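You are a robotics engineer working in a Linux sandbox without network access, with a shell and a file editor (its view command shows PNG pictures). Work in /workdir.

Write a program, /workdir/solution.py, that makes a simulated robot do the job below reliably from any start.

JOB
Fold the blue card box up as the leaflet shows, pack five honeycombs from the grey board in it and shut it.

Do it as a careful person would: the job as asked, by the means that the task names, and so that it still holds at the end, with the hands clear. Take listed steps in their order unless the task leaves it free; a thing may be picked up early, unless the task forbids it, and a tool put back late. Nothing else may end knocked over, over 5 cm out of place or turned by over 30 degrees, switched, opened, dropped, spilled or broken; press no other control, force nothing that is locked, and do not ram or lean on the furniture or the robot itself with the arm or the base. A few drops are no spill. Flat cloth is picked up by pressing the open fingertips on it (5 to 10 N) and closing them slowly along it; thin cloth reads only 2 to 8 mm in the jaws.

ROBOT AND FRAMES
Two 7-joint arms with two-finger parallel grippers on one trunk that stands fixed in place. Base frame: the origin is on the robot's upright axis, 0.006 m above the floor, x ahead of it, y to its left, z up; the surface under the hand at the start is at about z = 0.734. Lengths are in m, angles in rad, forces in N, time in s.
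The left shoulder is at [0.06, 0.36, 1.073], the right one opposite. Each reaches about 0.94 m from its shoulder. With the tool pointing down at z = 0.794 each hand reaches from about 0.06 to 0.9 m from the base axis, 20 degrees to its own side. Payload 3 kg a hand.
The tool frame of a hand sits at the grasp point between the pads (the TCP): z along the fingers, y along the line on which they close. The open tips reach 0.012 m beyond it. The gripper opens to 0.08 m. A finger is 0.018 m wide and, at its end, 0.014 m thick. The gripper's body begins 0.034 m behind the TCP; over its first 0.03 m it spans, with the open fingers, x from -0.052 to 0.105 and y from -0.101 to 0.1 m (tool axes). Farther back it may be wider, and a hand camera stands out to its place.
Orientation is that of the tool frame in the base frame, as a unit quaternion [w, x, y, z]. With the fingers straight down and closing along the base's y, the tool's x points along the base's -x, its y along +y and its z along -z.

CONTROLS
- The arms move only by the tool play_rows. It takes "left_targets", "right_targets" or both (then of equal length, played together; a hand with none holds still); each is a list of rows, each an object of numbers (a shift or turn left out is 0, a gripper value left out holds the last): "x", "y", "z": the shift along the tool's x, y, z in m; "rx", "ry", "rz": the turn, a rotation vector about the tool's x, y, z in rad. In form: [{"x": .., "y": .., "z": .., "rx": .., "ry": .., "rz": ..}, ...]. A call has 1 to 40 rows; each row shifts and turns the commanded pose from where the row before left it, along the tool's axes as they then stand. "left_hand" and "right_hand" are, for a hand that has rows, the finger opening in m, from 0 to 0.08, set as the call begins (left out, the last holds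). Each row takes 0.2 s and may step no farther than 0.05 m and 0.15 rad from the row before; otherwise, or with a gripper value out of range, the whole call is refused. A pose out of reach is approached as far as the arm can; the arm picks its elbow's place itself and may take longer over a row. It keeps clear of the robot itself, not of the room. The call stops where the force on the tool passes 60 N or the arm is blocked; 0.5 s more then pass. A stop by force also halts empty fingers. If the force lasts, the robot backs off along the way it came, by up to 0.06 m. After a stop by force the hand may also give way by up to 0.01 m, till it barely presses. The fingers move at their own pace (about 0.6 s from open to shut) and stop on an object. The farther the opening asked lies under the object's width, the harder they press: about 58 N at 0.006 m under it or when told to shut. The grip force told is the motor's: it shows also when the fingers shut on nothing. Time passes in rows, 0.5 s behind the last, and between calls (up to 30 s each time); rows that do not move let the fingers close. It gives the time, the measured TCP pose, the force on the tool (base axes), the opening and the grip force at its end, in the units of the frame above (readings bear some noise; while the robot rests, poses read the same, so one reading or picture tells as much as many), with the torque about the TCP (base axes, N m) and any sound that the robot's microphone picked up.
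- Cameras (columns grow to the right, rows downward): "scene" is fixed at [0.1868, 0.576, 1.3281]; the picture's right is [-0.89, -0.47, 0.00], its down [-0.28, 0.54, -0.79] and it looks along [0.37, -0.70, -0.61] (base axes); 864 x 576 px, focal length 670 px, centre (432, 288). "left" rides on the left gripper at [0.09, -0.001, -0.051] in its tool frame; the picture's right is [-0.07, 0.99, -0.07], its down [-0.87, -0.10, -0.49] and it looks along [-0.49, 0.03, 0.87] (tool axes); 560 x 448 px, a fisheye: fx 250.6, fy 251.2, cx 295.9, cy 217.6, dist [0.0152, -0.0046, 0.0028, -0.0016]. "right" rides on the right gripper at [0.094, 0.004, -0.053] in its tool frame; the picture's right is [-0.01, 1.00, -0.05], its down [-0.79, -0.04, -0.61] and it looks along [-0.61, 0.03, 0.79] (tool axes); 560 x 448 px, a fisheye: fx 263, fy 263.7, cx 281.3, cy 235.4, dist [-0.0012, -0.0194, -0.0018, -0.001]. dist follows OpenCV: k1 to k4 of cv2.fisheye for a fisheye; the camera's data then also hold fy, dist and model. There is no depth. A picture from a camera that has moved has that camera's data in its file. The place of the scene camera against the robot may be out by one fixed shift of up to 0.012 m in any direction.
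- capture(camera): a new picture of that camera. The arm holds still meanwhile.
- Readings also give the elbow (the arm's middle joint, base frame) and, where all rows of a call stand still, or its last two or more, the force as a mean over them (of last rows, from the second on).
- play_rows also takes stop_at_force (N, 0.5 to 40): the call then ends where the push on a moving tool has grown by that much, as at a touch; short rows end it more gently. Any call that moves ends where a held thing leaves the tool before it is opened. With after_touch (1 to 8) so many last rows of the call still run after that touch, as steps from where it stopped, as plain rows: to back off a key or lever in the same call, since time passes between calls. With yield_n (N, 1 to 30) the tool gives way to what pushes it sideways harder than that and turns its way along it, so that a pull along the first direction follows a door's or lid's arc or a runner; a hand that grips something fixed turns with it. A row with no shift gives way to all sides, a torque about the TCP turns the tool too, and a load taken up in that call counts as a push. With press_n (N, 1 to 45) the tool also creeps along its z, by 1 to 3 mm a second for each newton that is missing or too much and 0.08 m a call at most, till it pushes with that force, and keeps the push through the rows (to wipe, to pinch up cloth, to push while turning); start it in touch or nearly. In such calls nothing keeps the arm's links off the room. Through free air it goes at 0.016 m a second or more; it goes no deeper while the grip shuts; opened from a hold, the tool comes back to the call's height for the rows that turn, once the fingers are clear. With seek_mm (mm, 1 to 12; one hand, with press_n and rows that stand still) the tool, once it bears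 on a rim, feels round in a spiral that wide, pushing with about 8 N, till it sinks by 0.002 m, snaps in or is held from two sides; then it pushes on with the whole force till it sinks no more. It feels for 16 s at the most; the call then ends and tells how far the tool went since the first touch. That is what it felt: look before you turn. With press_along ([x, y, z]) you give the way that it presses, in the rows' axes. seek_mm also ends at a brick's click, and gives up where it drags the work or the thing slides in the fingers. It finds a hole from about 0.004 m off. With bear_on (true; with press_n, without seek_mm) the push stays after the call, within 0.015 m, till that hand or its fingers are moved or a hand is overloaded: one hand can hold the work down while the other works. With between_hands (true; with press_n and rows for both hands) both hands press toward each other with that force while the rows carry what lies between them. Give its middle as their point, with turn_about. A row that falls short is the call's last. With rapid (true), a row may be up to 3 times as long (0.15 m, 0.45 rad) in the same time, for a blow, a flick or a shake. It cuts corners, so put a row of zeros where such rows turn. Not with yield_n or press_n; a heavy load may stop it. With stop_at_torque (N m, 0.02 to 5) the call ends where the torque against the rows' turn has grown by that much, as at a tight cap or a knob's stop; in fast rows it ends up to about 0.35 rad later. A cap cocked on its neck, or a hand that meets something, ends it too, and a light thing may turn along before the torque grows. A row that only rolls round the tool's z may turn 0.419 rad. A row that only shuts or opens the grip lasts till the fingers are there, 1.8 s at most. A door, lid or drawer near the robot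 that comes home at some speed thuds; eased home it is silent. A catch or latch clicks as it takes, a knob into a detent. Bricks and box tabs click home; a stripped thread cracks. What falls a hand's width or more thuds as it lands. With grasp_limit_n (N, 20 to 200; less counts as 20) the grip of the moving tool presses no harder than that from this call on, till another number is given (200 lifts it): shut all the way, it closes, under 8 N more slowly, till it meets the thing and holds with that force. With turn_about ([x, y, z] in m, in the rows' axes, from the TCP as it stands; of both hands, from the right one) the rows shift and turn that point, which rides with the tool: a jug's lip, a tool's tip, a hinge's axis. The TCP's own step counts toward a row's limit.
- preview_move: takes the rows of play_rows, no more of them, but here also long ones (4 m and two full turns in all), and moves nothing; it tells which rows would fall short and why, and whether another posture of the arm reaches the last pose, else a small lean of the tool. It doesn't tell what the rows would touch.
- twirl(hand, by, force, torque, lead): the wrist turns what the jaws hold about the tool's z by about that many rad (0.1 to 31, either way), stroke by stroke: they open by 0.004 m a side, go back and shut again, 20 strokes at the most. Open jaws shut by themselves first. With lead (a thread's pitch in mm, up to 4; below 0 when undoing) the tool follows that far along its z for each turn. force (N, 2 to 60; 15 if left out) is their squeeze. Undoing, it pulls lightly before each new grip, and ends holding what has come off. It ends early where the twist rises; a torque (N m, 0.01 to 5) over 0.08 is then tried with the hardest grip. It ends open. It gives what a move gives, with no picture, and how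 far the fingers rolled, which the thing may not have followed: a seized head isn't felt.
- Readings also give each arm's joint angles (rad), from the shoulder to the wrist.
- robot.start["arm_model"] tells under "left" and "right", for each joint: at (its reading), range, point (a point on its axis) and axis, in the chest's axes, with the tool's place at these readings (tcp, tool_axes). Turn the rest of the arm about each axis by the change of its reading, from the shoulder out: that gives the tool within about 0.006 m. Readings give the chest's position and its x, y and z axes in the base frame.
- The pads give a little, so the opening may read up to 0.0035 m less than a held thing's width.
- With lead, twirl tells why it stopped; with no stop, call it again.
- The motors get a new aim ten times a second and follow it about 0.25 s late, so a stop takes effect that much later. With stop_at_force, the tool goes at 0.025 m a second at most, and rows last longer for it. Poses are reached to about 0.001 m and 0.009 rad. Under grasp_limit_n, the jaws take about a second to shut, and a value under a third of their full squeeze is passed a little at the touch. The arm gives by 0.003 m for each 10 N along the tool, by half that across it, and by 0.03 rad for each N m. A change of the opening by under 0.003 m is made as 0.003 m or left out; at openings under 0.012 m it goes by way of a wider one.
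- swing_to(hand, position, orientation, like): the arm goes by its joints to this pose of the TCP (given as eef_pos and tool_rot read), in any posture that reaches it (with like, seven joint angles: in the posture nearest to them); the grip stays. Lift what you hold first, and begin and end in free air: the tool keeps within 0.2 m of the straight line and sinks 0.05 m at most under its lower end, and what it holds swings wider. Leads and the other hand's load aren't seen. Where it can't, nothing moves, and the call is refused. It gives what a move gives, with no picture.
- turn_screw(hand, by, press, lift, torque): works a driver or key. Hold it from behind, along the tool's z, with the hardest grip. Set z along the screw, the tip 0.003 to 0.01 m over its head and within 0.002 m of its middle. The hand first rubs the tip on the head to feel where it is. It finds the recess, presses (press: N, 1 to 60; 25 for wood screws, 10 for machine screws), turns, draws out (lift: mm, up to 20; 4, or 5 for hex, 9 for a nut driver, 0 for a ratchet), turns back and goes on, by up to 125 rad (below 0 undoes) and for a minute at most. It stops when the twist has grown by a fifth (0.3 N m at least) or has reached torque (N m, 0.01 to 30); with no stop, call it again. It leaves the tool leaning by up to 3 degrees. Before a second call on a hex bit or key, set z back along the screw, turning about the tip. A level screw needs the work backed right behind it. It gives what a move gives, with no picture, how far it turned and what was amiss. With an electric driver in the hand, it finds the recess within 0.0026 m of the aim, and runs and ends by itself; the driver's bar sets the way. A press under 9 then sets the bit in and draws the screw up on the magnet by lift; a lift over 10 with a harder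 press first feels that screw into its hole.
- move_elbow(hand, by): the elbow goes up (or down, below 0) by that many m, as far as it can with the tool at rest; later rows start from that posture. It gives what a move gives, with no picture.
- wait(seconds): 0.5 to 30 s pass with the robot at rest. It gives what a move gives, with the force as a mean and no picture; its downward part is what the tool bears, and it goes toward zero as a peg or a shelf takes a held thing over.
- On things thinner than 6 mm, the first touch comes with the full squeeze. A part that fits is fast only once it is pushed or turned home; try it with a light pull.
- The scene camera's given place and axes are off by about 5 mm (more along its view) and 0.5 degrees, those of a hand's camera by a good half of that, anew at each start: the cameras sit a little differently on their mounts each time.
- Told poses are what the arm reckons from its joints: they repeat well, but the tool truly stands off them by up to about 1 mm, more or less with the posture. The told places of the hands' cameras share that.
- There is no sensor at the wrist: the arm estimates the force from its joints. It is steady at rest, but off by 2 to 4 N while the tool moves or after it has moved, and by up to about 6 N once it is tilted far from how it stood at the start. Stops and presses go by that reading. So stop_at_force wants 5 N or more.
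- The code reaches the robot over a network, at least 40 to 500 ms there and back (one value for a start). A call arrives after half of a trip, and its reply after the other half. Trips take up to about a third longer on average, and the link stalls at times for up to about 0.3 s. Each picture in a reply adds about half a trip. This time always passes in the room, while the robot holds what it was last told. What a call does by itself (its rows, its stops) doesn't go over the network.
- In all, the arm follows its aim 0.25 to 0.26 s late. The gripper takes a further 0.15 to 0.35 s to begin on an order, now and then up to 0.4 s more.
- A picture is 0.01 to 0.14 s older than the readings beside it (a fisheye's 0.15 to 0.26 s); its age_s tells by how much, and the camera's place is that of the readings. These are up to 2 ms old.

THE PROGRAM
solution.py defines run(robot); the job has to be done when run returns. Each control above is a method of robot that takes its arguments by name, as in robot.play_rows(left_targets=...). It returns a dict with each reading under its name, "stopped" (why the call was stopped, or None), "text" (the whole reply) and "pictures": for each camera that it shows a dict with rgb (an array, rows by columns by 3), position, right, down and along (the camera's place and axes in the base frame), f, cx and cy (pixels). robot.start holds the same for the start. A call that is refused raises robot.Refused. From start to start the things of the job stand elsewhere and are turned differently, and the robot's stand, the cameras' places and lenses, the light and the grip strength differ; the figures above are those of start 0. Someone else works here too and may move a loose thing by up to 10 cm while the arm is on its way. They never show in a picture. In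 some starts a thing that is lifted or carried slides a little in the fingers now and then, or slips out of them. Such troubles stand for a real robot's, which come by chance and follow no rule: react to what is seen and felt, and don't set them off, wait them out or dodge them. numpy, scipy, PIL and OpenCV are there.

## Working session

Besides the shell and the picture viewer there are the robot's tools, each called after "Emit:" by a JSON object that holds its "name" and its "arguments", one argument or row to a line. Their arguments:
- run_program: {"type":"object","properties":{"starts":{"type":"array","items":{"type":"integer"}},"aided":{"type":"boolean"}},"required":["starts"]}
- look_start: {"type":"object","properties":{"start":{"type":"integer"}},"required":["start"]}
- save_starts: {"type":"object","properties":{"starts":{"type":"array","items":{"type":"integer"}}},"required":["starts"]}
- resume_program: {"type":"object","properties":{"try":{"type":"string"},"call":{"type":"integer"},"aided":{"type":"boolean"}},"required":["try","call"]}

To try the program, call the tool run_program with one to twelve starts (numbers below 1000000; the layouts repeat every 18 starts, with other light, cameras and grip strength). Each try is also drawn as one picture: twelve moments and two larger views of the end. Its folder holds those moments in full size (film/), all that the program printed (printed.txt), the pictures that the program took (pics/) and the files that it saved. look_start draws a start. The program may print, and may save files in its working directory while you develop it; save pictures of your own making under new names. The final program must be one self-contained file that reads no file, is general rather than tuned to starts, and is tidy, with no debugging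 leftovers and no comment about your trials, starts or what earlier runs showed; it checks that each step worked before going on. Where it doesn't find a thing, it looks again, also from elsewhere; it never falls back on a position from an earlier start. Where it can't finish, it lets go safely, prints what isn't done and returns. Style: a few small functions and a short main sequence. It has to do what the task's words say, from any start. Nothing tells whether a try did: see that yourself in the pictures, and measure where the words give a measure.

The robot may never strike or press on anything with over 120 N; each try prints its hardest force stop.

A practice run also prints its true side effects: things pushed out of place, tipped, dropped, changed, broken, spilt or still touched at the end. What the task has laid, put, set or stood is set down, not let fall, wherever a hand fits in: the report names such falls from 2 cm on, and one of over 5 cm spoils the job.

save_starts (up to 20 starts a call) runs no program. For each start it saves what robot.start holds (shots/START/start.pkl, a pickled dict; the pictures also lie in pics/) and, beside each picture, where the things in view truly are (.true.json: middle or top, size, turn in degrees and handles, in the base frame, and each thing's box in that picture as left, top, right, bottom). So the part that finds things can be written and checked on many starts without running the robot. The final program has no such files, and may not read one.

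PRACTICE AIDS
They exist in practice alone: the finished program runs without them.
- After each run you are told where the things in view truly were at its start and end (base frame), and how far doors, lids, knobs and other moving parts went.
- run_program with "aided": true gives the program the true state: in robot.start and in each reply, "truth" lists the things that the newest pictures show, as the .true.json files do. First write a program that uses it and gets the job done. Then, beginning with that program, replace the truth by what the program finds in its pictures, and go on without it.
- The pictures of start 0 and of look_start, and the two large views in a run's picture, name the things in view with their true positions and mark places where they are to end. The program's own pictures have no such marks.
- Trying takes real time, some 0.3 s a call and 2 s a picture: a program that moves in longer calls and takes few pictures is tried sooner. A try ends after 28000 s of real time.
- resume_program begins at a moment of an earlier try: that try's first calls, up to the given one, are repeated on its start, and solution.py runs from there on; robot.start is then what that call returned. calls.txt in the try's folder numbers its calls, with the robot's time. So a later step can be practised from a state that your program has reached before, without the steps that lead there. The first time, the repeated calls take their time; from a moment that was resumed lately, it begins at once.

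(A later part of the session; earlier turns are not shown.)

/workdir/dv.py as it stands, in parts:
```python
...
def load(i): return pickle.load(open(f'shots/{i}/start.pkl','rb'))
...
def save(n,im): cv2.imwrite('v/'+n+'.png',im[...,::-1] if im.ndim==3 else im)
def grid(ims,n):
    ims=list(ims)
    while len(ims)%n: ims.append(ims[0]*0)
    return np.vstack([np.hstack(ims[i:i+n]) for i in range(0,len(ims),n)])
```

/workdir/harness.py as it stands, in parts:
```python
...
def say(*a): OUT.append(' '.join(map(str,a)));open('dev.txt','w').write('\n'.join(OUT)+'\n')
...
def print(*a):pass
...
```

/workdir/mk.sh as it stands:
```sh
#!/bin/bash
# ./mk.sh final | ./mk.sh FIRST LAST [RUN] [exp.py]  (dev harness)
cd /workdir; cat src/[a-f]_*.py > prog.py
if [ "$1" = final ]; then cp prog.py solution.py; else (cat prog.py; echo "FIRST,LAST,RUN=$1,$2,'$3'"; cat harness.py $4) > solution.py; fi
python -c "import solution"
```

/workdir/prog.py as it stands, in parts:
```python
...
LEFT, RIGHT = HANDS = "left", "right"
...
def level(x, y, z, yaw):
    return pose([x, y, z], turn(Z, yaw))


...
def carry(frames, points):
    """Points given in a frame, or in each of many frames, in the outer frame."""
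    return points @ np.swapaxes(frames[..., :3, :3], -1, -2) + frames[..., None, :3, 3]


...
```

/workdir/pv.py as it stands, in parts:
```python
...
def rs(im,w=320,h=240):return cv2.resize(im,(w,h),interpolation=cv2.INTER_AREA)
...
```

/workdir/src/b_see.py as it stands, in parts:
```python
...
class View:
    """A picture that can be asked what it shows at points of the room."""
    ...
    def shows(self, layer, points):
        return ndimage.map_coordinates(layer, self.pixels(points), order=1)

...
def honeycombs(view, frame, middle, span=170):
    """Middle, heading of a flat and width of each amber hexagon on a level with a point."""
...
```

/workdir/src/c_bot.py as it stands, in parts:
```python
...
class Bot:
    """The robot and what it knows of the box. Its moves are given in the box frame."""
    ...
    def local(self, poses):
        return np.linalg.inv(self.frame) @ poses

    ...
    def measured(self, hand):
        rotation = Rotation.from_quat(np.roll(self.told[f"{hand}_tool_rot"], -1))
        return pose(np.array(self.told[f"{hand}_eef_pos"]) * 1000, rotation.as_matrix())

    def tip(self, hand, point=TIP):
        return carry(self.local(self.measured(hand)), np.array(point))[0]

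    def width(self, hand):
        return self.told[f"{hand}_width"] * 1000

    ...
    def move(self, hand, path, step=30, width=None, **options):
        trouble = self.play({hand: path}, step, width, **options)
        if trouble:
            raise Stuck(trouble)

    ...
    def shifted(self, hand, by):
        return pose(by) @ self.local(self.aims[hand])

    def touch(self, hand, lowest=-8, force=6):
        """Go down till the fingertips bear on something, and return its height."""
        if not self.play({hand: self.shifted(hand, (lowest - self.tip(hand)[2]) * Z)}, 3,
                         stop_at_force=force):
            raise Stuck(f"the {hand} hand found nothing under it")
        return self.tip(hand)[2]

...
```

Emit:
{"name": "run_program", "arguments": {
  "starts": [108,109,110,113,116,117,122,123]
}}

```text
start 108: the program ran to its end; ended at 1134 s after 499 calls; force stops 1, the hardest at 60 N; side effects: none; picture: runs/065_start108/film.png
truly, at the start (base frame, m): blue card box middle [0.515, 0.005, 0.735], turned -15.0 degrees; honeycomb middle [0.504, -0.368, 0.761], turned 69.0 degrees; blue card box inside top [0.515, 0.007, 0.736], turned -15.0 degrees; honeycomb middle [0.582, -0.25, 0.761], turned -99.0 degrees; honeycomb middle [0.511, -0.232, 0.761], turned 166.0 degrees; honeycomb middle [0.585, -0.38, 0.761], turned -52.0 degrees; honeycomb middle [0.544, -0.289, 0.761], turned -133.0 degrees; blue card box left side middle [0.414, 0.033, 0.735], turned to 0.0 degrees (shut 90.0, open 0.0); blue card box front wall middle [0.489, -0.091, 0.735], turned to -0.0 degrees (shut 90.0, open 0.0); blue card box wall top middle [0.482, -0.116, 0.735], turned to -0.0 degrees (shut 90.0, open 0.0); blue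 card box left front ear middle [0.388, -0.066, 0.735], turned to -0.0 degrees (shut 90.0, open 0.0); blue card box back wall middle [0.541, 0.101, 0.735], turned to -0.0 degrees (shut 90.0, open 0.0); blue card box right side middle [0.615, -0.022, 0.735], turned to 0.0 degrees (shut 90.0, open 0.0); blue card box left back ear middle [0.441, 0.128, 0.735], turned to 0.0 degrees (shut 90.0, open 0.0); blue card box inner wall middle [0.475, -0.14, 0.735], turned to 0.0 degrees (shut 90.0, open 0.0); blue card box right front ear middle [0.588, -0.121, 0.735], turned to -0.0 degrees (shut 90.0, open 0.0)
truly, at the end (base frame, m): blue card box middle [0.536, 0.077, 0.735], turned -10.0 degrees; blue card box wall top middle [0.524, 0.004, 0.78], turned to 90.2 degrees (shut 90.0, open 0.0); blue card box front wall middle [0.523, 0.001, 0.758], turned to 89.3 degrees (shut 90.0, open 0.0); blue card box lid flap middle [0.525, 0.012, 0.76], turned to 87.4 degrees (shut 90.0, open 0.0); blue card box inner wall middle [0.524, 0.008, 0.758], turned to 88.9 degrees (shut 90.0, open 0.0); blue card box lid middle [0.537, 0.083, 0.779], turned to 92.4 degrees (shut 90.0, open 0.0); blue card box back wall middle [0.549, 0.153, 0.758], turned to 88.2 degrees (shut 90.0, open 0.0); blue card box right side middle [0.617, 0.063, 0.758], turned to 89.8 degrees (shut 90.0, open 0.0); blue card box left side middle [0.456, 0.091, 0.758], turned to 89.8 degrees (shut 90.0, open 0.0); grey board middle [0.547, -0.299, 0.743], turned 167.0 degrees
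truly, parts that move: blue card box left side turns from 90 (shut) to 0 (open) degrees: 0 at the start, 0 to 149.6 on the way, 89.8 at the end; blue card box front wall turns from 90 (shut) to 0 (open) degrees: -0 at the start, -0 to 97.5 on the way, 89.3 at the end; blue card box wall top turns from 90 (shut) to 0 (open) degrees: -0 at the start, -0 to 98.2 on the way, 90.2 at the end; blue card box left front ear turns from 90 (shut) to 0 (open) degrees: -0 at the start, -41 to 135.5 on the way, 89.6 at the end; blue card box back wall turns from 90 (shut) to 0 (open) degrees: -0 at the start, -0.3 to 90.5 on the way, 88.2 at the end; blue card box right side turns from 90 (shut) to 0 (open) degrees: 0 at the start, 0 to 146.9 on the way, 89.8 at the end; blue card box left back ear turns from 90 (shut) to 0 (open) degrees: 0 at the start, -41 to 150.4 on the way, 89.4 at the end; blue card box inner wall turns from 90 (shut) to 0 (open) degrees: 0 at the start, 0 to 110.4 on the way, 88.9 at the end
Mishap: stopped in row 1 (right hand): the force on the tool passed its limit at 60 N (the readings are from after the stop); the commanded pose is now the measured one
The box is folded, packed and shut.

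start 109: the program ran to its end; ended at 1056 s after 473 calls; force stops 0; side effects: none; picture: runs/065_start109/film.png
truly, at the start (base frame, m): blue card box middle [0.577, 0.007, 0.742], turned 19.0 degrees; honeycomb middle [0.626, -0.287, 0.766], turned -172.0 degrees; blue card box inside top [0.576, 0.009, 0.743], turned 19.0 degrees; honeycomb middle [0.6, -0.235, 0.766], turned -107.0 degrees; honeycomb middle [0.571, -0.332, 0.766], turned 107.0 degrees; honeycomb middle [0.72, -0.278, 0.766], turned -35.0 degrees; honeycomb middle [0.697, -0.35, 0.766], turned -64.0 degrees; blue card box right side middle [0.675, 0.041, 0.742], turned to 0.0 degrees (shut 90.0, open 0.0); blue card box right front ear middle [0.708, -0.056, 0.742], turned to -0.0 degrees (shut 90.0, open 0.0); blue card box front wall middle [0.609, -0.087, 0.742], turned to -0.0 degrees (shut 90.0, open 0.0); blue card box wall top middle [0.618, -0.111, 0.742], turned to -0.0 degrees (shut 90.0, open 0.0); blue card box inner wall middle [0.626, -0.136, 0.742], turned to 0.0 degrees (shut 90.0, open 0.0); blue card box right back ear middle [0.643, 0.134, 0.742], turned to 0.0 degrees (shut 90.0, open 0.0); blue card box back wall middle [0.545, 0.101, 0.742], turned to -0.0 degrees (shut 90.0, open 0.0); blue card box left side middle [0.478, -0.027, 0.742], turned to 0.0 degrees (shut 90.0, open 0.0); blue card box left front ear middle [0.512, -0.123, 0.742], turned to -0.0 degrees (shut 90.0, open 0.0)
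truly, at the end (base frame, m): blue card box middle [0.538, 0.074, 0.742], turned -11.0 degrees; blue card box wall top middle [0.524, 0.002, 0.787], turned to 92.5 degrees (shut 90.0, open 0.0); blue card box front wall middle [0.524, -0.001, 0.765], turned to 89.4 degrees (shut 90.0, open 0.0); blue card box lid flap middle [0.526, 0.01, 0.771], turned to 87.2 degrees (shut 90.0, open 0.0); blue card box lid middle [0.539, 0.082, 0.788], turned to 92.2 degrees (shut 90.0, open 0.0); blue card box back wall middle [0.553, 0.151, 0.765], turned to 87.1 degrees (shut 90.0, open 0.0); blue card box right side middle [0.618, 0.059, 0.765], turned to 89.8 degrees (shut 90.0, open 0.0); blue card box left lid wing middle [0.464, 0.093, 0.771], turned to 94.0 degrees (shut 90.0, open 0.0); blue card box left side middle [0.458, 0.09, 0.765], turned to 90.0 degrees (shut 90.0, open 0.0); grey board middle [0.638, -0.303, 0.749], turned -111.0 degrees
truly, parts that move: blue card box right side turns from 90 (shut) to 0 (open) degrees: 0 at the start, 0 to 146.6 on the way, 89.8 at the end; blue card box right front ear turns from 90 (shut) to 0 (open) degrees: -0 at the start, -27.9 to 133.4 on the way, 89.6 at the end; blue card box front wall turns from 90 (shut) to 0 (open) degrees: -0 at the start, -0 to 96.1 on the way, 89.4 at the end; blue card box wall top turns from 90 (shut) to 0 (open) degrees: -0 at the start, -0.1 to 98.5 on the way, 92.5 at the end; blue card box inner wall turns from 90 (shut) to 0 (open) degrees: 0 at the start, 0 to 109 on the way, 86.6 at the end; blue card box right back ear turns from 90 (shut) to 0 (open) degrees: 0 at the start, -27.9 to 150.6 on the way, 89.4 at the end; blue card box back wall turns from 90 (shut) to 0 (open) degrees: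 -0 at the start, -0.1 to 90.5 on the way, 87.1 at the end; blue card box left side turns from 90 (shut) to 0 (open) degrees: 0 at the start, 0 to 150.8 on the way, 90 at the end
The box is folded, packed and shut.

start 110: the program ran to its end; ended at 1046 s after 490 calls; force stops 0; side effects: none; picture: runs/065_start110/film.png
truly, at the start (base frame, m): blue card box middle [0.599, 0.105, 0.75], turned -131.0 degrees; honeycomb middle [0.604, -0.256, 0.775], turned -30.0 degrees; blue card box inside top [0.601, 0.104, 0.751], turned -131.0 degrees; honeycomb middle [0.537, -0.099, 0.775], turned -170.0 degrees; honeycomb middle [0.51, -0.154, 0.775], turned 33.0 degrees; honeycomb middle [0.563, -0.193, 0.775], turned -20.0 degrees; honeycomb middle [0.665, -0.212, 0.775], turned -22.0 degrees; blue card box right front ear middle [0.454, 0.094, 0.75], turned to -0.0 degrees (shut 90.0, open 0.0); blue card box right side middle [0.531, 0.026, 0.75], turned to 0.0 degrees (shut 90.0, open 0.0); blue card box front wall middle [0.525, 0.17, 0.75], turned to -0.0 degrees (shut 90.0, open 0.0); blue card box wall top middle [0.505, 0.187, 0.75], turned to -0.0 degrees (shut 90.0, open 0.0); blue card box inner wall middle [0.486, 0.204, 0.75], turned to 0.0 degrees (shut 90.0, open 0.0); blue card box right back ear middle [0.605, -0.038, 0.75], turned to 0.0 degrees (shut 90.0, open 0.0); blue card box back wall middle [0.674, 0.04, 0.75], turned to -0.0 degrees (shut 90.0, open 0.0); blue card box left front ear middle [0.591, 0.25, 0.75], turned to -0.0 degrees (shut 90.0, open 0.0); blue card box left side middle [0.668, 0.183, 0.75], turned to 0.0 degrees (shut 90.0, open 0.0)
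truly, at the end (base frame, m): blue card box wall top middle [0.522, -0.006, 0.795], turned to 83.5 degrees (shut 90.0, open 0.0); blue card box front wall middle [0.521, -0.01, 0.773], turned to 89.4 degrees (shut 90.0, open 0.0); blue card box lid flap middle [0.523, 0.002, 0.778], turned to 87.2 degrees (shut 90.0, open 0.0); blue card box inner wall middle [0.522, -0.003, 0.774], turned to 95.5 degrees (shut 90.0, open 0.0); grey board middle [0.583, -0.182, 0.757], turned 53.0 degrees; blue card box lid middle [0.534, 0.074, 0.796], turned to 92.2 degrees (shut 90.0, open 0.0); blue card box back wall middle [0.544, 0.143, 0.773], turned to 87.1 degrees (shut 90.0, open 0.0); blue card box right side middle [0.613, 0.054, 0.773], turned to 89.7 degrees (shut 90.0, open 0.0); blue card box left side middle [0.452, 0.078, 0.773], turned to 89.1 degrees (shut 90.0, open 0.0)
truly, parts that move: blue card box right front ear turns from 90 (shut) to 0 (open) degrees: -0 at the start, -19.6 to 135.5 on the way, 89.6 at the end; blue card box right side turns from 90 (shut) to 0 (open) degrees: 0 at the start, 0 to 143 on the way, 89.7 at the end; blue card box front wall turns from 90 (shut) to 0 (open) degrees: -0 at the start, -0 to 95.4 on the way, 89.4 at the end; blue card box wall top turns from 90 (shut) to 0 (open) degrees: -0 at the start, -0 to 100 on the way, 83.5 at the end; blue card box inner wall turns from 90 (shut) to 0 (open) degrees: 0 at the start, 0 to 109.1 on the way, 95.5 at the end; blue card box right back ear turns from 90 (shut) to 0 (open) degrees: 0 at the start, -19.5 to 153.6 on the way, 89.4 at the end; blue card box back wall turns from 90 (shut) to 0 (open) degrees: -0 at the start, -0.1 to 90.5 on the way, 87.1 at the end; blue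 card box left front ear turns from 90 (shut) to 0 (open) degrees: -0 at the start, -21.7 to 130.5 on the way, 89.6 at the end
The box is folded, packed and shut.

start 113: the program ran to its end; ended at 1094 s after 517 calls; force stops 1, the hardest at 60 N; side effects: none; picture: runs/065_start113/film.png
truly, at the start (base frame, m): blue card box middle [0.485, 0.137, 0.736], turned -53.0 degrees; honeycomb middle [0.464, -0.134, 0.763], turned -85.0 degrees; blue card box inside top [0.486, 0.138, 0.737], turned -53.0 degrees; honeycomb middle [0.501, -0.078, 0.763], turned 9.0 degrees; honeycomb middle [0.491, -0.228, 0.763], turned 23.0 degrees; honeycomb middle [0.572, -0.122, 0.763], turned -167.0 degrees; honeycomb middle [0.422, -0.186, 0.763], turned -81.0 degrees; blue card box right back ear middle [0.626, 0.115, 0.736], turned to 0.0 degrees (shut 90.0, open 0.0); blue card box right lid wing middle [0.698, 0.182, 0.736], turned to 0.0 degrees (shut 90.0, open 0.0); grey board middle [0.491, -0.142, 0.744], turned -36.0 degrees; blue card box back wall middle [0.564, 0.198, 0.736], turned to -0.0 degrees (shut 90.0, open 0.0); blue card box lid middle [0.639, 0.255, 0.736], turned to 0.0 degrees (shut 90.0, open 0.0); blue card box right side middle [0.548, 0.055, 0.736], turned to 0.0 degrees (shut 90.0, open 0.0); box leaflet middle [0.943, 0.141, 0.867], turned -88.0 degrees; blue card box lid flap middle [0.71, 0.309, 0.736], turned to 0.0 degrees (shut 90.0, open 0.0); blue card box left lid wing middle [0.584, 0.331, 0.736], turned to 0.0 degrees (shut 90.0, open 0.0)
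truly, at the end (base frame, m): blue card box middle [0.528, 0.068, 0.736], turned -9.0 degrees; blue card box wall top middle [0.516, -0.005, 0.781], turned to 87.6 degrees (shut 90.0, open 0.0); grey board middle [0.491, -0.142, 0.744], turned -36.0 degrees; blue card box front wall middle [0.516, -0.008, 0.758], turned to 89.3 degrees (shut 90.0, open 0.0); blue card box lid flap middle [0.518, 0.004, 0.764], turned to 87.1 degrees (shut 90.0, open 0.0); blue card box inner wall middle [0.517, -0.001, 0.759], turned to 91.5 degrees (shut 90.0, open 0.0); blue card box lid middle [0.529, 0.075, 0.781], turned to 92.4 degrees (shut 90.0, open 0.0); blue card box back wall middle [0.541, 0.145, 0.758], turned to 87.2 degrees (shut 90.0, open 0.0); blue card box right side middle [0.609, 0.054, 0.758], turned to 89.3 degrees (shut 90.0, open 0.0); blue card box left side middle [0.448, 0.081, 0.758], turned to 89.3 degrees (shut 90.0, open 0.0)
truly, parts that move: blue card box right back ear turns from 90 (shut) to 0 (open) degrees: 0 at the start, -25.9 to 154.3 on the way, 89.3 at the end; blue card box right lid wing turns from 90 (shut) to 0 (open) degrees: 0 at the start, 0 to 156.4 on the way, 92.5 at the end; blue card box back wall turns from 90 (shut) to 0 (open) degrees: -0 at the start, -0.1 to 90.6 on the way, 87.2 at the end; blue card box lid turns from 90 (shut) to 0 (open) degrees: 0 at the start, -4.1 to 92.4 on the way, 92.4 at the end; blue card box right side turns from 90 (shut) to 0 (open) degrees: 0 at the start, 0 to 145.3 on the way, 89.3 at the end; blue card box lid flap turns from 90 (shut) to 0 (open) degrees: 0 at the start, 0 to 160.3 on the way, 87.1 at the end; blue card box left lid wing turns from 90 (shut) to 0 (open) degrees: 0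 at the start, 0 to 158.2 on the way, 93.7 at the end; blue card box left back ear turns from 90 (shut) to 0 (open) degrees: 0 at the start, -29.2 to 149.8 on the way, 89.3 at the end
Mishap: stopped in row 1 (right hand): the force on the tool passed its limit at 60 N (the readings are from after the stop); the commanded pose is now the measured one
Mishap: no honeycomb is between the fingers
The box is folded, packed and shut.

start 116: the program ran to its end; ended at 1226 s after 626 calls; force stops 0; side effects: none; picture: runs/065_start116/film.png
truly, at the start (base frame, m): blue card box middle [0.67, 0.211, 0.746], turned -18.0 degrees; honeycomb middle [0.703, -0.108, 0.771], turned 71.0 degrees; blue card box inside top [0.671, 0.212, 0.747], turned -18.0 degrees; honeycomb middle [0.628, -0.212, 0.771], turned 5.0 degrees; honeycomb middle [0.622, -0.142, 0.771], turned -43.0 degrees; honeycomb middle [0.65, -0.095, 0.771], turned 71.0 degrees; honeycomb middle [0.562, -0.17, 0.771], turned -12.0 degrees; grey board middle [0.643, -0.155, 0.754], turned -36.0 degrees; blue card box front wall middle [0.64, 0.116, 0.746], turned to -0.0 degrees (shut 90.0, open 0.0); blue card box left side middle [0.571, 0.242, 0.746], turned to 0.0 degrees (shut 90.0, open 0.0); blue card box wall top middle [0.632, 0.091, 0.746], turned to -0.0 degrees (shut 90.0, open 0.0); blue card box left front ear middle [0.54, 0.145, 0.746], turned to -0.0 degrees (shut 90.0, open 0.0); blue card box inner wall middle [0.624, 0.067, 0.746], turned to 0.0 degrees (shut 90.0, open 0.0); blue card box back wall middle [0.7, 0.305, 0.746], turned to -0.0 degrees (shut 90.0, open 0.0); blue card box right side middle [0.769, 0.179, 0.746], turned to 0.0 degrees (shut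 90.0, open 0.0); blue card box right front ear middle [0.738, 0.082, 0.746], turned to -0.0 degrees (shut 90.0, open 0.0)
truly, at the end (base frame, m): blue card box middle [0.573, 0.075, 0.746], turned -9.0 degrees; honeycomb middle [0.574, 0.079, 0.756], turned -9.0 degrees; blue card box inside top [0.573, 0.077, 0.747], turned -9.0 degrees; honeycomb middle [0.553, 0.117, 0.756], turned -7.0 degrees; honeycomb middle [0.608, 0.11, 0.756], turned 51.0 degrees; honeycomb middle [0.542, 0.047, 0.756], turned 173.0 degrees; honeycomb middle [0.542, 0.047, 0.773], turned 111.0 degrees; blue card box lid flap middle [0.608, 0.297, 0.879], turned to 55.4 degrees (shut 90.0, open 0.0); blue card box left lid wing middle [0.523, 0.246, 0.832], turned to 92.8 degrees (shut 90.0, open 0.0); blue card box lid middle [0.6, 0.242, 0.817], turned to 0.2 degrees (shut 90.0, open 0.0); blue card box right lid wing middle [0.673, 0.222, 0.832], turned to 93.4 degrees (shut 90.0, open 0.0); grey board middle [0.643, -0.155, 0.754], turned -36.0 degrees; blue card box back wall middle [0.588, 0.169, 0.76], turned to 37.4 degrees (shut 90.0, open 0.0); blue card box left back ear middle [0.529, 0.157, 0.769], turned to 89.4 degrees (shut 90.0, open 0.0); blue card box wall top middle [0.561, 0.002, 0.791], turned to 90.0 degrees (shut 90.0, open 0.0); blue card box right back ear middle [0.64, 0.139, 0.769], turned to 89.4 degrees (shut 90.0, open 0.0)
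truly, parts that move: blue card box front wall turns from 90 (shut) to 0 (open) degrees: -0 at the start, -0 to 94.4 on the way, 89.4 at the end; blue card box left side turns from 90 (shut) to 0 (open) degrees: 0 at the start, 0 to 148.5 on the way, 89.4 at the end; blue card box wall top turns from 90 (shut) to 0 (open) degrees: -0 at the start, -0 to 99.4 on the way, 90 at the end; blue card box left front ear turns from 90 (shut) to 0 (open) degrees: -0 at the start, -36.2 to 135.8 on the way, 89.6 at the end; blue card box inner wall turns from 90 (shut) to 0 (open) degrees: 0 at the start, 0 to 110.8 on the way, 89.1 at the end; blue card box back wall turns from 90 (shut) to 0 (open) degrees: -0 at the start, -0.2 to 37.8 on the way, 37.4 at the end; blue card box right side turns from 90 (shut) to 0 (open) degrees: 0 at the start, 0 to 145.8 on the way, 89.5 at the end; blue card box right front ear turns from 90 (shut) to 0 (open) degrees: -0 at the start, -27.3 to 129.6 on the way, 89.6 at the end
Mishap: no honeycomb is between the fingers
Mishap: no honeycomb is in view
Mishap: no honeycomb is in view
Mishap: no honeycomb is in view
Mishap: no honeycomb is in view
Mishap: no honeycomb is in view
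Mishap: no honeycomb is in view
Not done (no success in 15 tries): pack the honeycombs; shut the box

start 117: the program ran to its end; ended at 1403 s after 642 calls; force stops 1, the hardest at 60 N; side effects: none; picture: runs/065_start117/film.png
truly, at the start (base frame, m): blue card box middle [0.51, 0.278, 0.743], turned -75.0 degrees; honeycomb middle [0.582, -0.042, 0.767], turned 155.0 degrees; blue card box inside top [0.511, 0.278, 0.745], turned -75.0 degrees; honeycomb middle [0.444, -0.069, 0.767], turned 62.0 degrees; honeycomb middle [0.485, -0.12, 0.767], turned -80.0 degrees; honeycomb middle [0.511, -0.043, 0.767], turned 165.0 degrees; honeycomb middle [0.561, 0.006, 0.767], turned 97.0 degrees; blue card box front wall middle [0.414, 0.251, 0.743], turned to -0.0 degrees (shut 90.0, open 0.0); blue card box left side middle [0.482, 0.378, 0.743], turned to 0.0 degrees (shut 90.0, open 0.0); blue card box wall top middle [0.389, 0.244, 0.743], turned to -0.0 degrees (shut 90.0, open 0.0); blue card box left front ear middle [0.384, 0.351, 0.743], turned to -0.0 degrees (shut 90.0, open 0.0); blue card box inner wall middle [0.365, 0.237, 0.743], turned to 0.0 degrees (shut 90.0, open 0.0); blue card box back wall middle [0.605, 0.304, 0.743], turned to -0.0 degrees (shut 90.0, open 0.0); blue card box right side middle [0.538, 0.177, 0.743], turned to 0.0 degrees (shut 90.0, open 0.0); blue card box right front ear middle [0.439, 0.15, 0.743], turned to -0.0 degrees (shut 90.0, open 0.0); blue card box left back ear middle [0.577, 0.404, 0.743], turned to 0.0 degrees (shut 90.0, open 0.0)
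truly, at the end (base frame, m): blue card box middle [0.44, 0.166, 0.743], turned -24.0 degrees; honeycomb middle [0.441, 0.171, 0.753], turned 157.0 degrees; blue card box inside top [0.441, 0.167, 0.745], turned -24.0 degrees; honeycomb middle [0.424, 0.218, 0.77], turned 38.0 degrees; honeycomb middle [0.429, 0.215, 0.753], turned -83.0 degrees; honeycomb middle [0.483, 0.194, 0.753], turned 97.0 degrees; honeycomb middle [0.402, 0.149, 0.753], turned 97.0 degrees; blue card box lid flap middle [0.53, 0.374, 0.874], turned to 55.1 degrees (shut 90.0, open 0.0); blue card box left lid wing middle [0.435, 0.345, 0.828], turned to 94.6 degrees (shut 90.0, open 0.0); blue card box lid middle [0.508, 0.322, 0.813], turned to 0.1 degrees (shut 90.0, open 0.0); grey board middle [0.527, -0.055, 0.75], turned 133.0 degrees; blue card box right lid wing middle [0.574, 0.284, 0.828], turned to 93.6 degrees (shut 90.0, open 0.0); blue card box wall top middle [0.411, 0.098, 0.788], turned to 90.4 degrees (shut 90.0, open 0.0); blue card box left back ear middle [0.418, 0.256, 0.766], turned to 88.6 degrees (shut 90.0, open 0.0); blue card box back wall middle [0.478, 0.253, 0.757], turned to 36.7 degrees (shut 90.0, open 0.0); blue card box front wall middle [0.409, 0.095, 0.766], turned to 89.4 degrees (shut 90.0, open 0.0)
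truly, parts that move: blue card box front wall turns from 90 (shut) to 0 (open) degrees: -0 at the start, -0 to 95.2 on the way, 89.4 at the end; blue card box left side turns from 90 (shut) to 0 (open) degrees: 0 at the start, 0 to 149.5 on the way, 89.9 at the end; blue card box wall top turns from 90 (shut) to 0 (open) degrees: -0 at the start, -0 to 98.6 on the way, 90.4 at the end; blue card box left front ear turns from 90 (shut) to 0 (open) degrees: -0 at the start, -40.3 to 136.4 on the way, 89.6 at the end; blue card box inner wall turns from 90 (shut) to 0 (open) degrees: 0 at the start, 0 to 110 on the way, 88.7 at the end; blue card box back wall turns from 90 (shut) to 0 (open) degrees: -0 at the start, -0.1 to 37.5 on the way, 36.7 at the end; blue card box right side turns from 90 (shut) to 0 (open) degrees: 0 at the start, 0 to 146.5 on the way, 89.8 at the end; blue card box right front ear turns from 90 (shut) to 0 (open) degrees: -0 at the start, -27.9 to 135.5 on the way, 89.6 at the end
Mishap: stopped in row 1 (right hand): the force on the tool passed its limit at 60 N (the readings are from after the stop); the commanded pose is now the measured one
Mishap: the fingers came down on something
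Mishap: no honeycomb is in view
Mishap: no honeycomb is in view
Mishap: no honeycomb is in view
Mishap: no honeycomb is in view
Mishap: no honeycomb is in view
Mishap: no honeycomb is in view
Mishap: no honeycomb is in view
Mishap: no honeycomb is in view
Not done (no success in 15 tries): pack the honeycombs; shut the box

start 122: the program ran to its end; ended at 1062 s after 502 calls; force stops 0; side effects: none; picture: runs/065_start122/film.png
truly, at the start (base frame, m): blue card box middle [0.471, 0.016, 0.75], turned -91.0 degrees; honeycomb middle [0.435, -0.172, 0.776], turned -106.0 degrees; blue card box inside top [0.473, 0.016, 0.752], turned -91.0 degrees; honeycomb middle [0.533, -0.149, 0.776], turned 77.0 degrees; honeycomb middle [0.549, -0.21, 0.776], turned 136.0 degrees; honeycomb middle [0.437, -0.229, 0.776], turned -126.0 degrees; honeycomb middle [0.488, -0.216, 0.776], turned 106.0 degrees; blue card box left side middle [0.473, 0.12, 0.75], turned to 0.0 degrees (shut 90.0, open 0.0); blue card box back wall middle [0.57, 0.014, 0.75], turned to -0.0 degrees (shut 90.0, open 0.0); blue card box left back ear middle [0.571, 0.118, 0.75], turned to 0.0 degrees (shut 90.0, open 0.0); blue card box front wall middle [0.372, 0.018, 0.75], turned to -0.0 degrees (shut 90.0, open 0.0); blue card box left front ear middle [0.371, 0.122, 0.75], turned to -0.0 degrees (shut 90.0, open 0.0); blue card box wall top middle [0.346, 0.018, 0.75], turned to -0.0 degrees (shut 90.0, open 0.0); blue card box right side middle [0.469, -0.088, 0.75], turned to 0.0 degrees (shut 90.0, open 0.0); blue card box inner wall middle [0.32, 0.018, 0.75], turned to 0.0 degrees (shut 90.0, open 0.0); blue card box right back ear middle [0.568, -0.09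, 0.75], turned to 0.0 degrees (shut 90.0, open 0.0)
truly, at the end (base frame, m): blue card box wall top middle [0.501, -0.094, 0.795], turned to 86.7 degrees (shut 90.0, open 0.0); grey board middle [0.496, -0.201, 0.758], turned 101.0 degrees; blue card box front wall middle [0.5, -0.097, 0.773], turned to 89.4 degrees (shut 90.0, open 0.0); blue card box inner wall middle [0.501, -0.09, 0.773], turned to 92.4 degrees (shut 90.0, open 0.0); blue card box lid middle [0.513, -0.014, 0.793], turned to 94.7 degrees (shut 90.0, open 0.0); blue card box back wall middle [0.523, 0.056, 0.773], turned to 87.4 degrees (shut 90.0, open 0.0); blue card box right side middle [0.592, -0.033, 0.773], turned to 90.0 degrees (shut 90.0, open 0.0); blue card box left lid wing middle [0.437, -0.005, 0.775], turned to 93.5 degrees (shut 90.0, open 0.0); blue card box left side middle [0.431, -0.009, 0.773], turned to 89.6 degrees (shut 90.0, open 0.0); box leaflet middle [0.895, 0.25, 0.881], turned -86.0 degrees
truly, parts that move: blue card box left side turns from 90 (shut) to 0 (open) degrees: 0 at the start, 0 to 143.8 on the way, 89.6 at the end; blue card box back wall turns from 90 (shut) to 0 (open) degrees: -0 at the start, -0.1 to 90.5 on the way, 87.4 at the end; blue card box left back ear turns from 90 (shut) to 0 (open) degrees: 0 at the start, -21.6 to 152 on the way, 89.4 at the end; blue card box front wall turns from 90 (shut) to 0 (open) degrees: -0 at the start, -0 to 94.2 on the way, 89.4 at the end; blue card box left front ear turns from 90 (shut) to 0 (open) degrees: -0 at the start, -21.6 to 132.1 on the way, 89.6 at the end; blue card box wall top turns from 90 (shut) to 0 (open) degrees: -0 at the start, -0 to 99.9 on the way, 86.7 at the end; blue card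 box right side turns from 90 (shut) to 0 (open) degrees: 0 at the start, 0 to 145 on the way, 90 at the end; blue card box inner wall turns from 90 (shut) to 0 (open) degrees: 0 at the start, 0 to 101.7 on the way, 92.4 at the end
The box is folded, packed and shut.

start 123: the program ran to its end; ended at 901 s after 413 calls; force stops 0; side effects: none; picture: runs/065_start123/film.png
truly, at the start (base frame, m): blue card box middle [0.441, 0.294, 0.742], turned -21.0 degrees; honeycomb middle [0.539, -0.089, 0.768], turned 153.0 degrees; blue card box inside top [0.441, 0.295, 0.743], turned -21.0 degrees; honeycomb middle [0.475, -0.083, 0.768], turned 99.0 degrees; honeycomb middle [0.459, 0.022, 0.768], turned 76.0 degrees; honeycomb middle [0.495, -0.143, 0.768], turned -42.0 degrees; honeycomb middle [0.379, -0.042, 0.768], turned 148.0 degrees; blue card box right side middle [0.538, 0.256, 0.742], turned to 0.0 degrees (shut 90.0, open 0.0); blue card box back wall middle [0.476, 0.386, 0.742], turned to -0.0 degrees (shut 90.0, open 0.0); blue card box right back ear middle [0.573, 0.348, 0.742], turned to 0.0 degrees (shut 90.0, open 0.0); blue card box front wall middle [0.405, 0.201, 0.742], turned to -0.0 degrees (shut 90.0, open 0.0); blue card box left side middle [0.343, 0.331, 0.742], turned to 0.0 degrees (shut 90.0, open 0.0); blue card box right front ear middle [0.501, 0.161, 0.742], turned to -0.0 degrees (shut 90.0, open 0.0); blue card box wall top middle [0.395, 0.177, 0.742], turned to -0.0 degrees (shut 90.0, open 0.0); blue card box left back ear middle [0.379, 0.423, 0.742], turned to 0.0 degrees (shut 90.0, open 0.0); blue card box lid middle [0.51, 0.474, 0.742], turned to 0.0 degrees (shut 90.0, open 0.0)
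truly, at the end (base frame, m): blue card box middle [0.435, 0.172, 0.742], turned -25.0 degrees; honeycomb middle [0.437, 0.177, 0.752], turned 155.0 degrees; blue card box inside top [0.436, 0.174, 0.743], turned -25.0 degrees; honeycomb middle [0.425, 0.221, 0.752], turned -145.0 degrees; honeycomb middle [0.459, 0.022, 0.768], turned 76.0 degrees; honeycomb middle [0.495, -0.143, 0.768], turned -42.0 degrees; honeycomb middle [0.475, -0.083, 0.768], turned 99.0 degrees; blue card box lid flap middle [0.529, 0.378, 0.873], turned to 55.3 degrees (shut 90.0, open 0.0); blue card box left back ear middle [0.415, 0.263, 0.764], turned to 88.6 degrees (shut 90.0, open 0.0); blue card box left side middle [0.361, 0.206, 0.764], turned to 89.0 degrees (shut 90.0, open 0.0); blue card box back wall middle [0.475, 0.258, 0.755], turned to 37.1 degrees (shut 90.0, open 0.0); blue card box right back ear middle [0.517, 0.216, 0.764], turned to 88.4 degrees (shut 90.0, open 0.0); blue card box left lid wing middle [0.434, 0.351, 0.827], turned to 94.6 degrees (shut 90.0, open 0.0); blue card box wall top middle [0.405, 0.105, 0.787], turned to 87.9 degrees (shut 90.0, open 0.0); blue card box lid middle [0.506, 0.327, 0.812], turned to 0.1 degrees (shut 90.0, open 0.0); blue card box inner wall middle [0.406, 0.109, 0.765], turned to 91.2 degrees (shut 90.0, open 0.0)
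truly, parts that move: blue card box right side turns from 90 (shut) to 0 (open) degrees: 0 at the start, 0 to 146.4 on the way, 89.7 at the end; blue card box back wall turns from 90 (shut) to 0 (open) degrees: -0 at the start, -0.1 to 37.5 on the way, 37.1 at the end; blue card box right back ear turns from 90 (shut) to 0 (open) degrees: 0 at the start, -27.9 to 150.4 on the way, 88.4 at the end; blue card box front wall turns from 90 (shut) to 0 (open) degrees: -0 at the start, -0 to 97.9 on the way, 89.4 at the end; blue card box left side turns from 90 (shut) to 0 (open) degrees: 0 at the start, 0 to 144.7 on the way, 89 at the end; blue card box right front ear turns from 90 (shut) to 0 (open) degrees: -0 at the start, -27.9 to 132.6 on the way, 89.6 at the end; blue card box wall top turns from 90 (shut) to 0 (open) degrees: -0 at the start, -0 to 99.1 on the way, 87.9 at the end; blue card box left back ear turns from 90 (shut) to 0 (open) degrees: 0 at the start, -24.1 to 150.8 on the way, 88.6 at the end
Mishap: right hand out of reach, approached as far as the arm can
Mishap: right hand out of reach, approached as far as the arm can
Mishap: right hand out of reach, approached as far as the arm can
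Mishap: right hand out of reach, approached as far as the arm can
Mishap: right hand out of reach, approached as far as the arm can
Mishap: right hand out of reach, approached as far as the arm can
Mishap: right hand out of reach, approached as far as the arm can
Mishap: right hand out of reach, approached as far as the arm can
Mishap: right hand out of reach, approached as far as the arm can
Mishap: right hand out of reach, approached as far as the arm can
Mishap: right hand out of reach, approached as far as the arm can
Mishap: right hand out of reach, approached as far as the arm can
Mishap: right hand out of reach, approached as far as the arm can
Not done (no success in 15 tries): pack the honeycombs; shut the box
```

```bash
cd /workdir; ls runs/065_start116/pics | wc -l; ls runs/065_start116/pics | tail -4; cat runs/065_start116/pics/$(ls runs/065_start116/pics | grep json | tail -1) | tr -d ' \n' | cut -c1-400; echo; sed -n '385,402p' runs/065_start123/calls.txt | cut -c1-200
```

```text
454
654_right.json
654_right.png
656_right.json
656_right.png
{"position":[0.6265,-0.247,0.9776],"right":[-0.478,-0.878,0.0216],"down":[-0.8234,0.4566,0.3367],"along":[-0.3055,0.1431,-0.9414],"f":245.4,"cx":274.9,"cy":231.0,"fy":246.0,"dist":[0.0248,-0.0083,0.0024,-0.0016],"model":"fisheye","age_s":0.183}

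385 874.8 s play_rows
386 876.3 s play_rows
387 877.5 s play_rows
388 878.4 s play_rows
389 879.3 s play_rows
390 880.2 s play_rows
391 881.1 s play_rows
392 882.0 s play_rows
393 882.9 s play_rows
394 883.7 s play_rows
395 884.6 s play_rows
396 885.5 s play_rows
397 886.4 s play_rows
398 887.3 s play_rows
399 888.1 s play_rows
400 889.0 s play_rows
401 889.9 s play_rows
402 890.8 s play_rows
```

```bash
cd /workdir && ls runs/065_start123/pics | grep png | tail -14 | tr '\n' ' '; echo; sed -n '365,385p' runs/065_start123/calls.txt | tr '\n' ';'; echo; cat > t45.py <<'E'
"peer pictures of an unaided try: RUN START X Y YAW Z"
import sys,glob,json,cv2,numpy as np,prog as P
from dv import grid,save
def pic(f):
    p=json.load(open(f));p['rgb']=cv2.imread(f[:-4]+'png')[...,::-1].copy();return p
def peers(run,st,place,tray=True):
    F=P.level(*place)
    for f in sorted(glob.glob(f'runs/{run}_start{st}/pics/*_right.json')):
        n=int(f.split('/')[-1][:3]);e=P.carry(np.linalg.inv(F),np.array(json.load(open(f))['position'])*1000)[0]
        if n>330 and (np.hypot(*e[:2])<25)==tray:yield n,P.View('right',pic(f),{'right':np.zeros(6)},{'right':[]}),e
if __name__=='__main__':
    ims=[]
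    for a in sys.argv[1:]:
        run,st,x,y,yaw,z=a.split(':');place=[float(x),float(y),float(z),float(yaw)];F=P.level(*place)
        for n,v,e in list(peers(run,st,place))[1:8]:
            C=[c for c in P.honeycombs(v,F,21*P.Z) if max(abs(c[0]))<=85];print(st,n,*[f'({c[0][0]:.0f},{c[0][1]:.0f} w{c[2]})' for c in C])
            g=np.insert(np.moveaxis(np.mgrid[-90:91,-90:91],0,-1),2,21,axis=-1)*1.
            im=np.uint8(np.dstack([v.shows(l,P.carry(F,g)) for l in cv2.split(np.float32(v.lens['rgb']))]))
            for c in C:cv2.circle(im,(int(c[0][1]+90),int(c[0][0]+90)),3,(255,0,0),-1)
            ims.append(np.rot90(im).copy())
    save('a',grid(ims,7))
E
python t45.py 065:116:573:75:-9:744.5 065:117:440:166:-24:741.5
```

```text
379_scene.png 380_left.png 384_scene.png 385_right.png 386_left.png 388_right.png 390_right.png 392_right.png 403_scene.png 404_right.png 405_left.png 407_right.png 409_right.png 411_right.png 
365 830.9 s play_rows;366 832.8 s play_rows;367 834.5 s play_rows;368 835.7 s play_rows;369 837.3 s play_rows;370 837.5 s capture;371 837.9 s capture;372 838.1 s capture;373 842.0 s play_rows;374 842.2 s capture;375 846.5 s play_rows;376 846.6 s capture;377 849.9 s play_rows;378 850.1 s capture;379 855.7 s play_rows;380 859.5 s play_rows;381 860.6 s play_rows;382 863.7 s play_rows;383 868.2 s play_rows;384 872.9 s play_rows;385 874.8 s play_rows;
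116 399 (-3,7 w36)
116 418 (-29,43 w36) (-2,8 w36)
116 437 (-29,44 w36) (26,44 w36) (-2,9 w36)
116 456 (-28,-30 w36) (-28,42 w36) (26,42 w36) (-1,7 w36)
116 475 (-27,-31 w36) (27,41 w36) (-27,41 w36) (0,6 w36)
116 496 (-15,-29 w36) (30,44 w36) (-25,43 w36) (2,9 w36)
116 519 (-11,-30 w36) (30,42 w36) (-24,41 w36) (3,7 w36)
117 426 (7,3 w34)
117 445 (6,3 w34)
117 464 (-25,42 w38) (6,3 w34)
117 483 (-28,42 w40) (4,4 w34)
117 496 (-27,42 w38) (4,3 w34)
117 515 (32,41 w34) (3,4 w34) (-34,43 w40)
117 534 (-24,-32 w34) (32,41 w34) (3,4 w34) (-35,43 w40)
```

View /workdir/v/a.png

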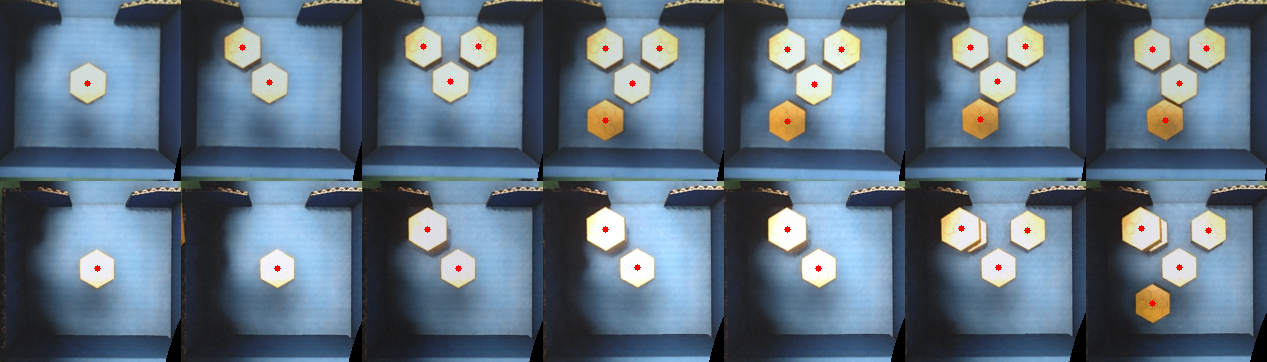

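```bash
cd /workdir && python - <<'E'
import t45,prog as P,numpy as np,cv2,glob
from dv import *
import pv
ims=[]
for st,pl,a,b in (116,[573,75,744.5,-9],456,550),(117,[440,166,741.5,-24],426,490):
    fs=[f for f in sorted(glob.glob(f'runs/065_start{st}/pics/*_right.png')) if a<int(f.split('/')[-1][:3])<b and not glob.glob(f[:-13]+f'{int(f[-13:-10])-1:03d}_scene.png')]
    for f in fs[:14]:
        im=pv.rs(cv2.imread(f)[70:380,110:450,::-1],180,164).copy();cv2.putText(im,f[-13:-10],(2,14),0,.5,(255,0,0),2);ims.append(im)
    while len(ims)%7:ims.append(ims[0]*0)
save('a',grid(ims,7))
E
./mk.sh 0 15
```

```text
(no output)
```

View /workdir/v/a.png

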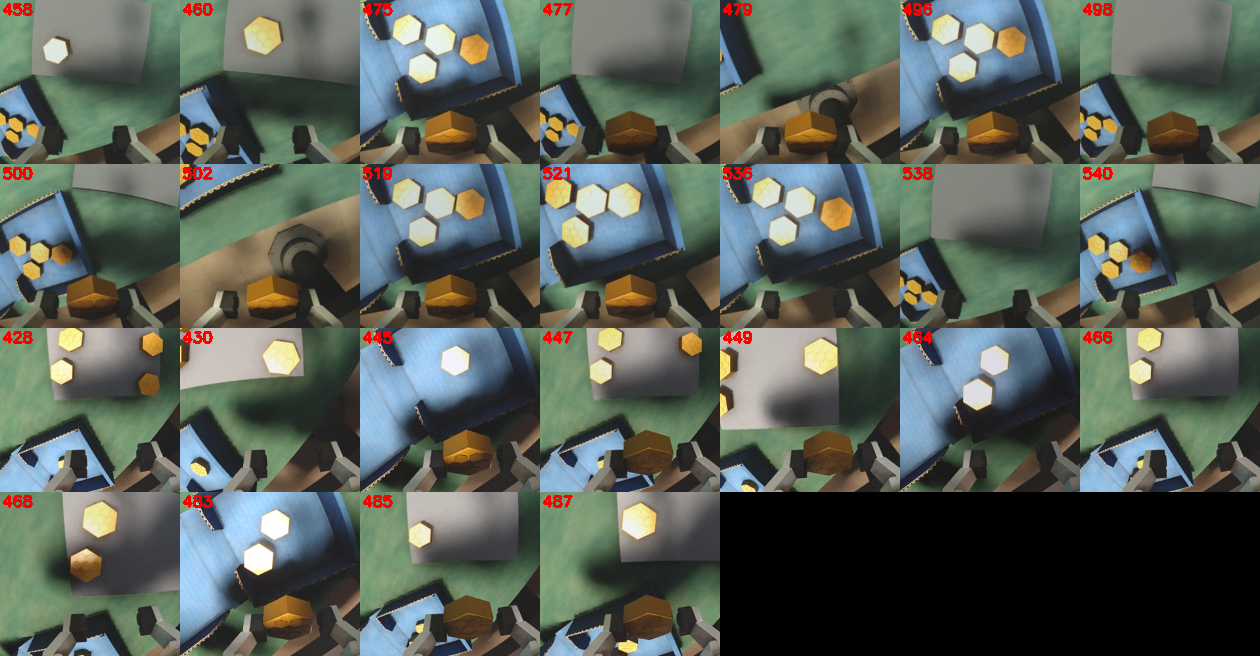

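```bash
cd /workdir; python - <<'E'
import glob
for st,n in (117,430),(116,460),(123,392):
    ps=sorted(glob.glob(f'runs/065_start{st}/pics/*.png'));C=[l.split() for l in open(f'runs/065_start{st}/calls.txt')];caps=[c[0] for c in C if c[-1]=='capture']
    k=[i for i,p in enumerate(ps) if f'/{n}_' in p][0];print(st,len(ps),len(caps),caps[k-len(ps)])
    c=int(caps[k-len(ps)]);print(' '.join(f'{x[0]}:{x[1]}:{x[-1][0]}' for x in C if x[0].isdigit() and c-2<=int(x[0])<c+16))
E
sed -n 1,3p runs/065_start117/calls.txt
```

```text
117 244 241 400
398:940.2:c 399:943.1:p 400:943.4:c 401:947.2:p 402:951.4:p 403:952.9:p 404:956.1:p 405:960.6:p 406:965.5:p 407:967.6:p 408:969.2:p 409:970.4:p 410:972.6:p 411:972.9:c 412:973.5:c 413:974.0:c 414:978.1:p 415:978.4:c
116 227 224 430
428:900.5:c 429:903.4:p 430:903.4:c 431:908.7:p 432:912.3:p 433:913.4:p 434:916.2:p 435:918.9:p 436:923.7:p 437:925.5:p 438:927.6:p 439:928.5:p 440:930.0:p 441:930.1:c 442:930.3:c 443:930.4:c 444:934.8:p 445:934.9:c
123 124 121 359
357:807.1:c 358:809.9:p 359:810.1:c 360:814.4:p 361:818.1:p 362:819.2:p 363:822.3:p 364:825.9:p 365:830.9:p 366:832.8:p 367:834.5:p 368:835.7:p 369:837.3:p 370:837.5:c 371:837.9:c 372:838.1:c 373:842.0:p 374:842.2:c
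1 5.3 s swing_to
2 9.6 s swing_to
3 9.9 s capture
```

```bash
cd /workdir && cat > exp66.py <<'E'
def run(robot):
    bot=Bot(robot);bot.place=np.array([440,166,741.5,-24.])
    def rep(tag):
        r=robot.capture(camera='right');M=np.linalg.inv(bot.measured(RIGHT))
        C=[(carry(M,np.array(t['centre'])*1000)[0],t) for t in r['truth'] if t['name']=='honeycomb'];p,t=min(C,key=lambda c:np.linalg.norm(c[0]))
        say(tag,'w %.1f'%bot.width(RIGHT),'gf',bot.told['right_gripper_force'],'tip',bot.tip(RIGHT),'F',bot.told['right_ft_force'],'comb',p,t['yaw'],t['tilt'],t['size'],'axes',bot.local(bot.measured(RIGHT))[:3,2].round(2).tolist())
    rep('start');w=bot.width(RIGHT)
    bot.move(RIGHT,[bot.shifted(RIGHT,.5*Z)]*4,width=w+7);rep('open')
    bot.move(RIGHT,bot.shifted(RIGHT,25*Z),15);rep('up')
    bot.touch(RIGHT);rep('touch')
    bot.move(RIGHT,[bot.shifted(RIGHT,0*Z)]*4,width=w+20);rep('wider')
    bot.move(RIGHT,bot.shifted(RIGHT,25*Z),15);rep('up')
    bot.touch(RIGHT,-8,15);rep('touch15')
    bot.move(RIGHT,bot.shifted(RIGHT,30*Z),15);rep('up')
E
./mk.sh 0 0 x exp66.py
```

```text
(no output)
```

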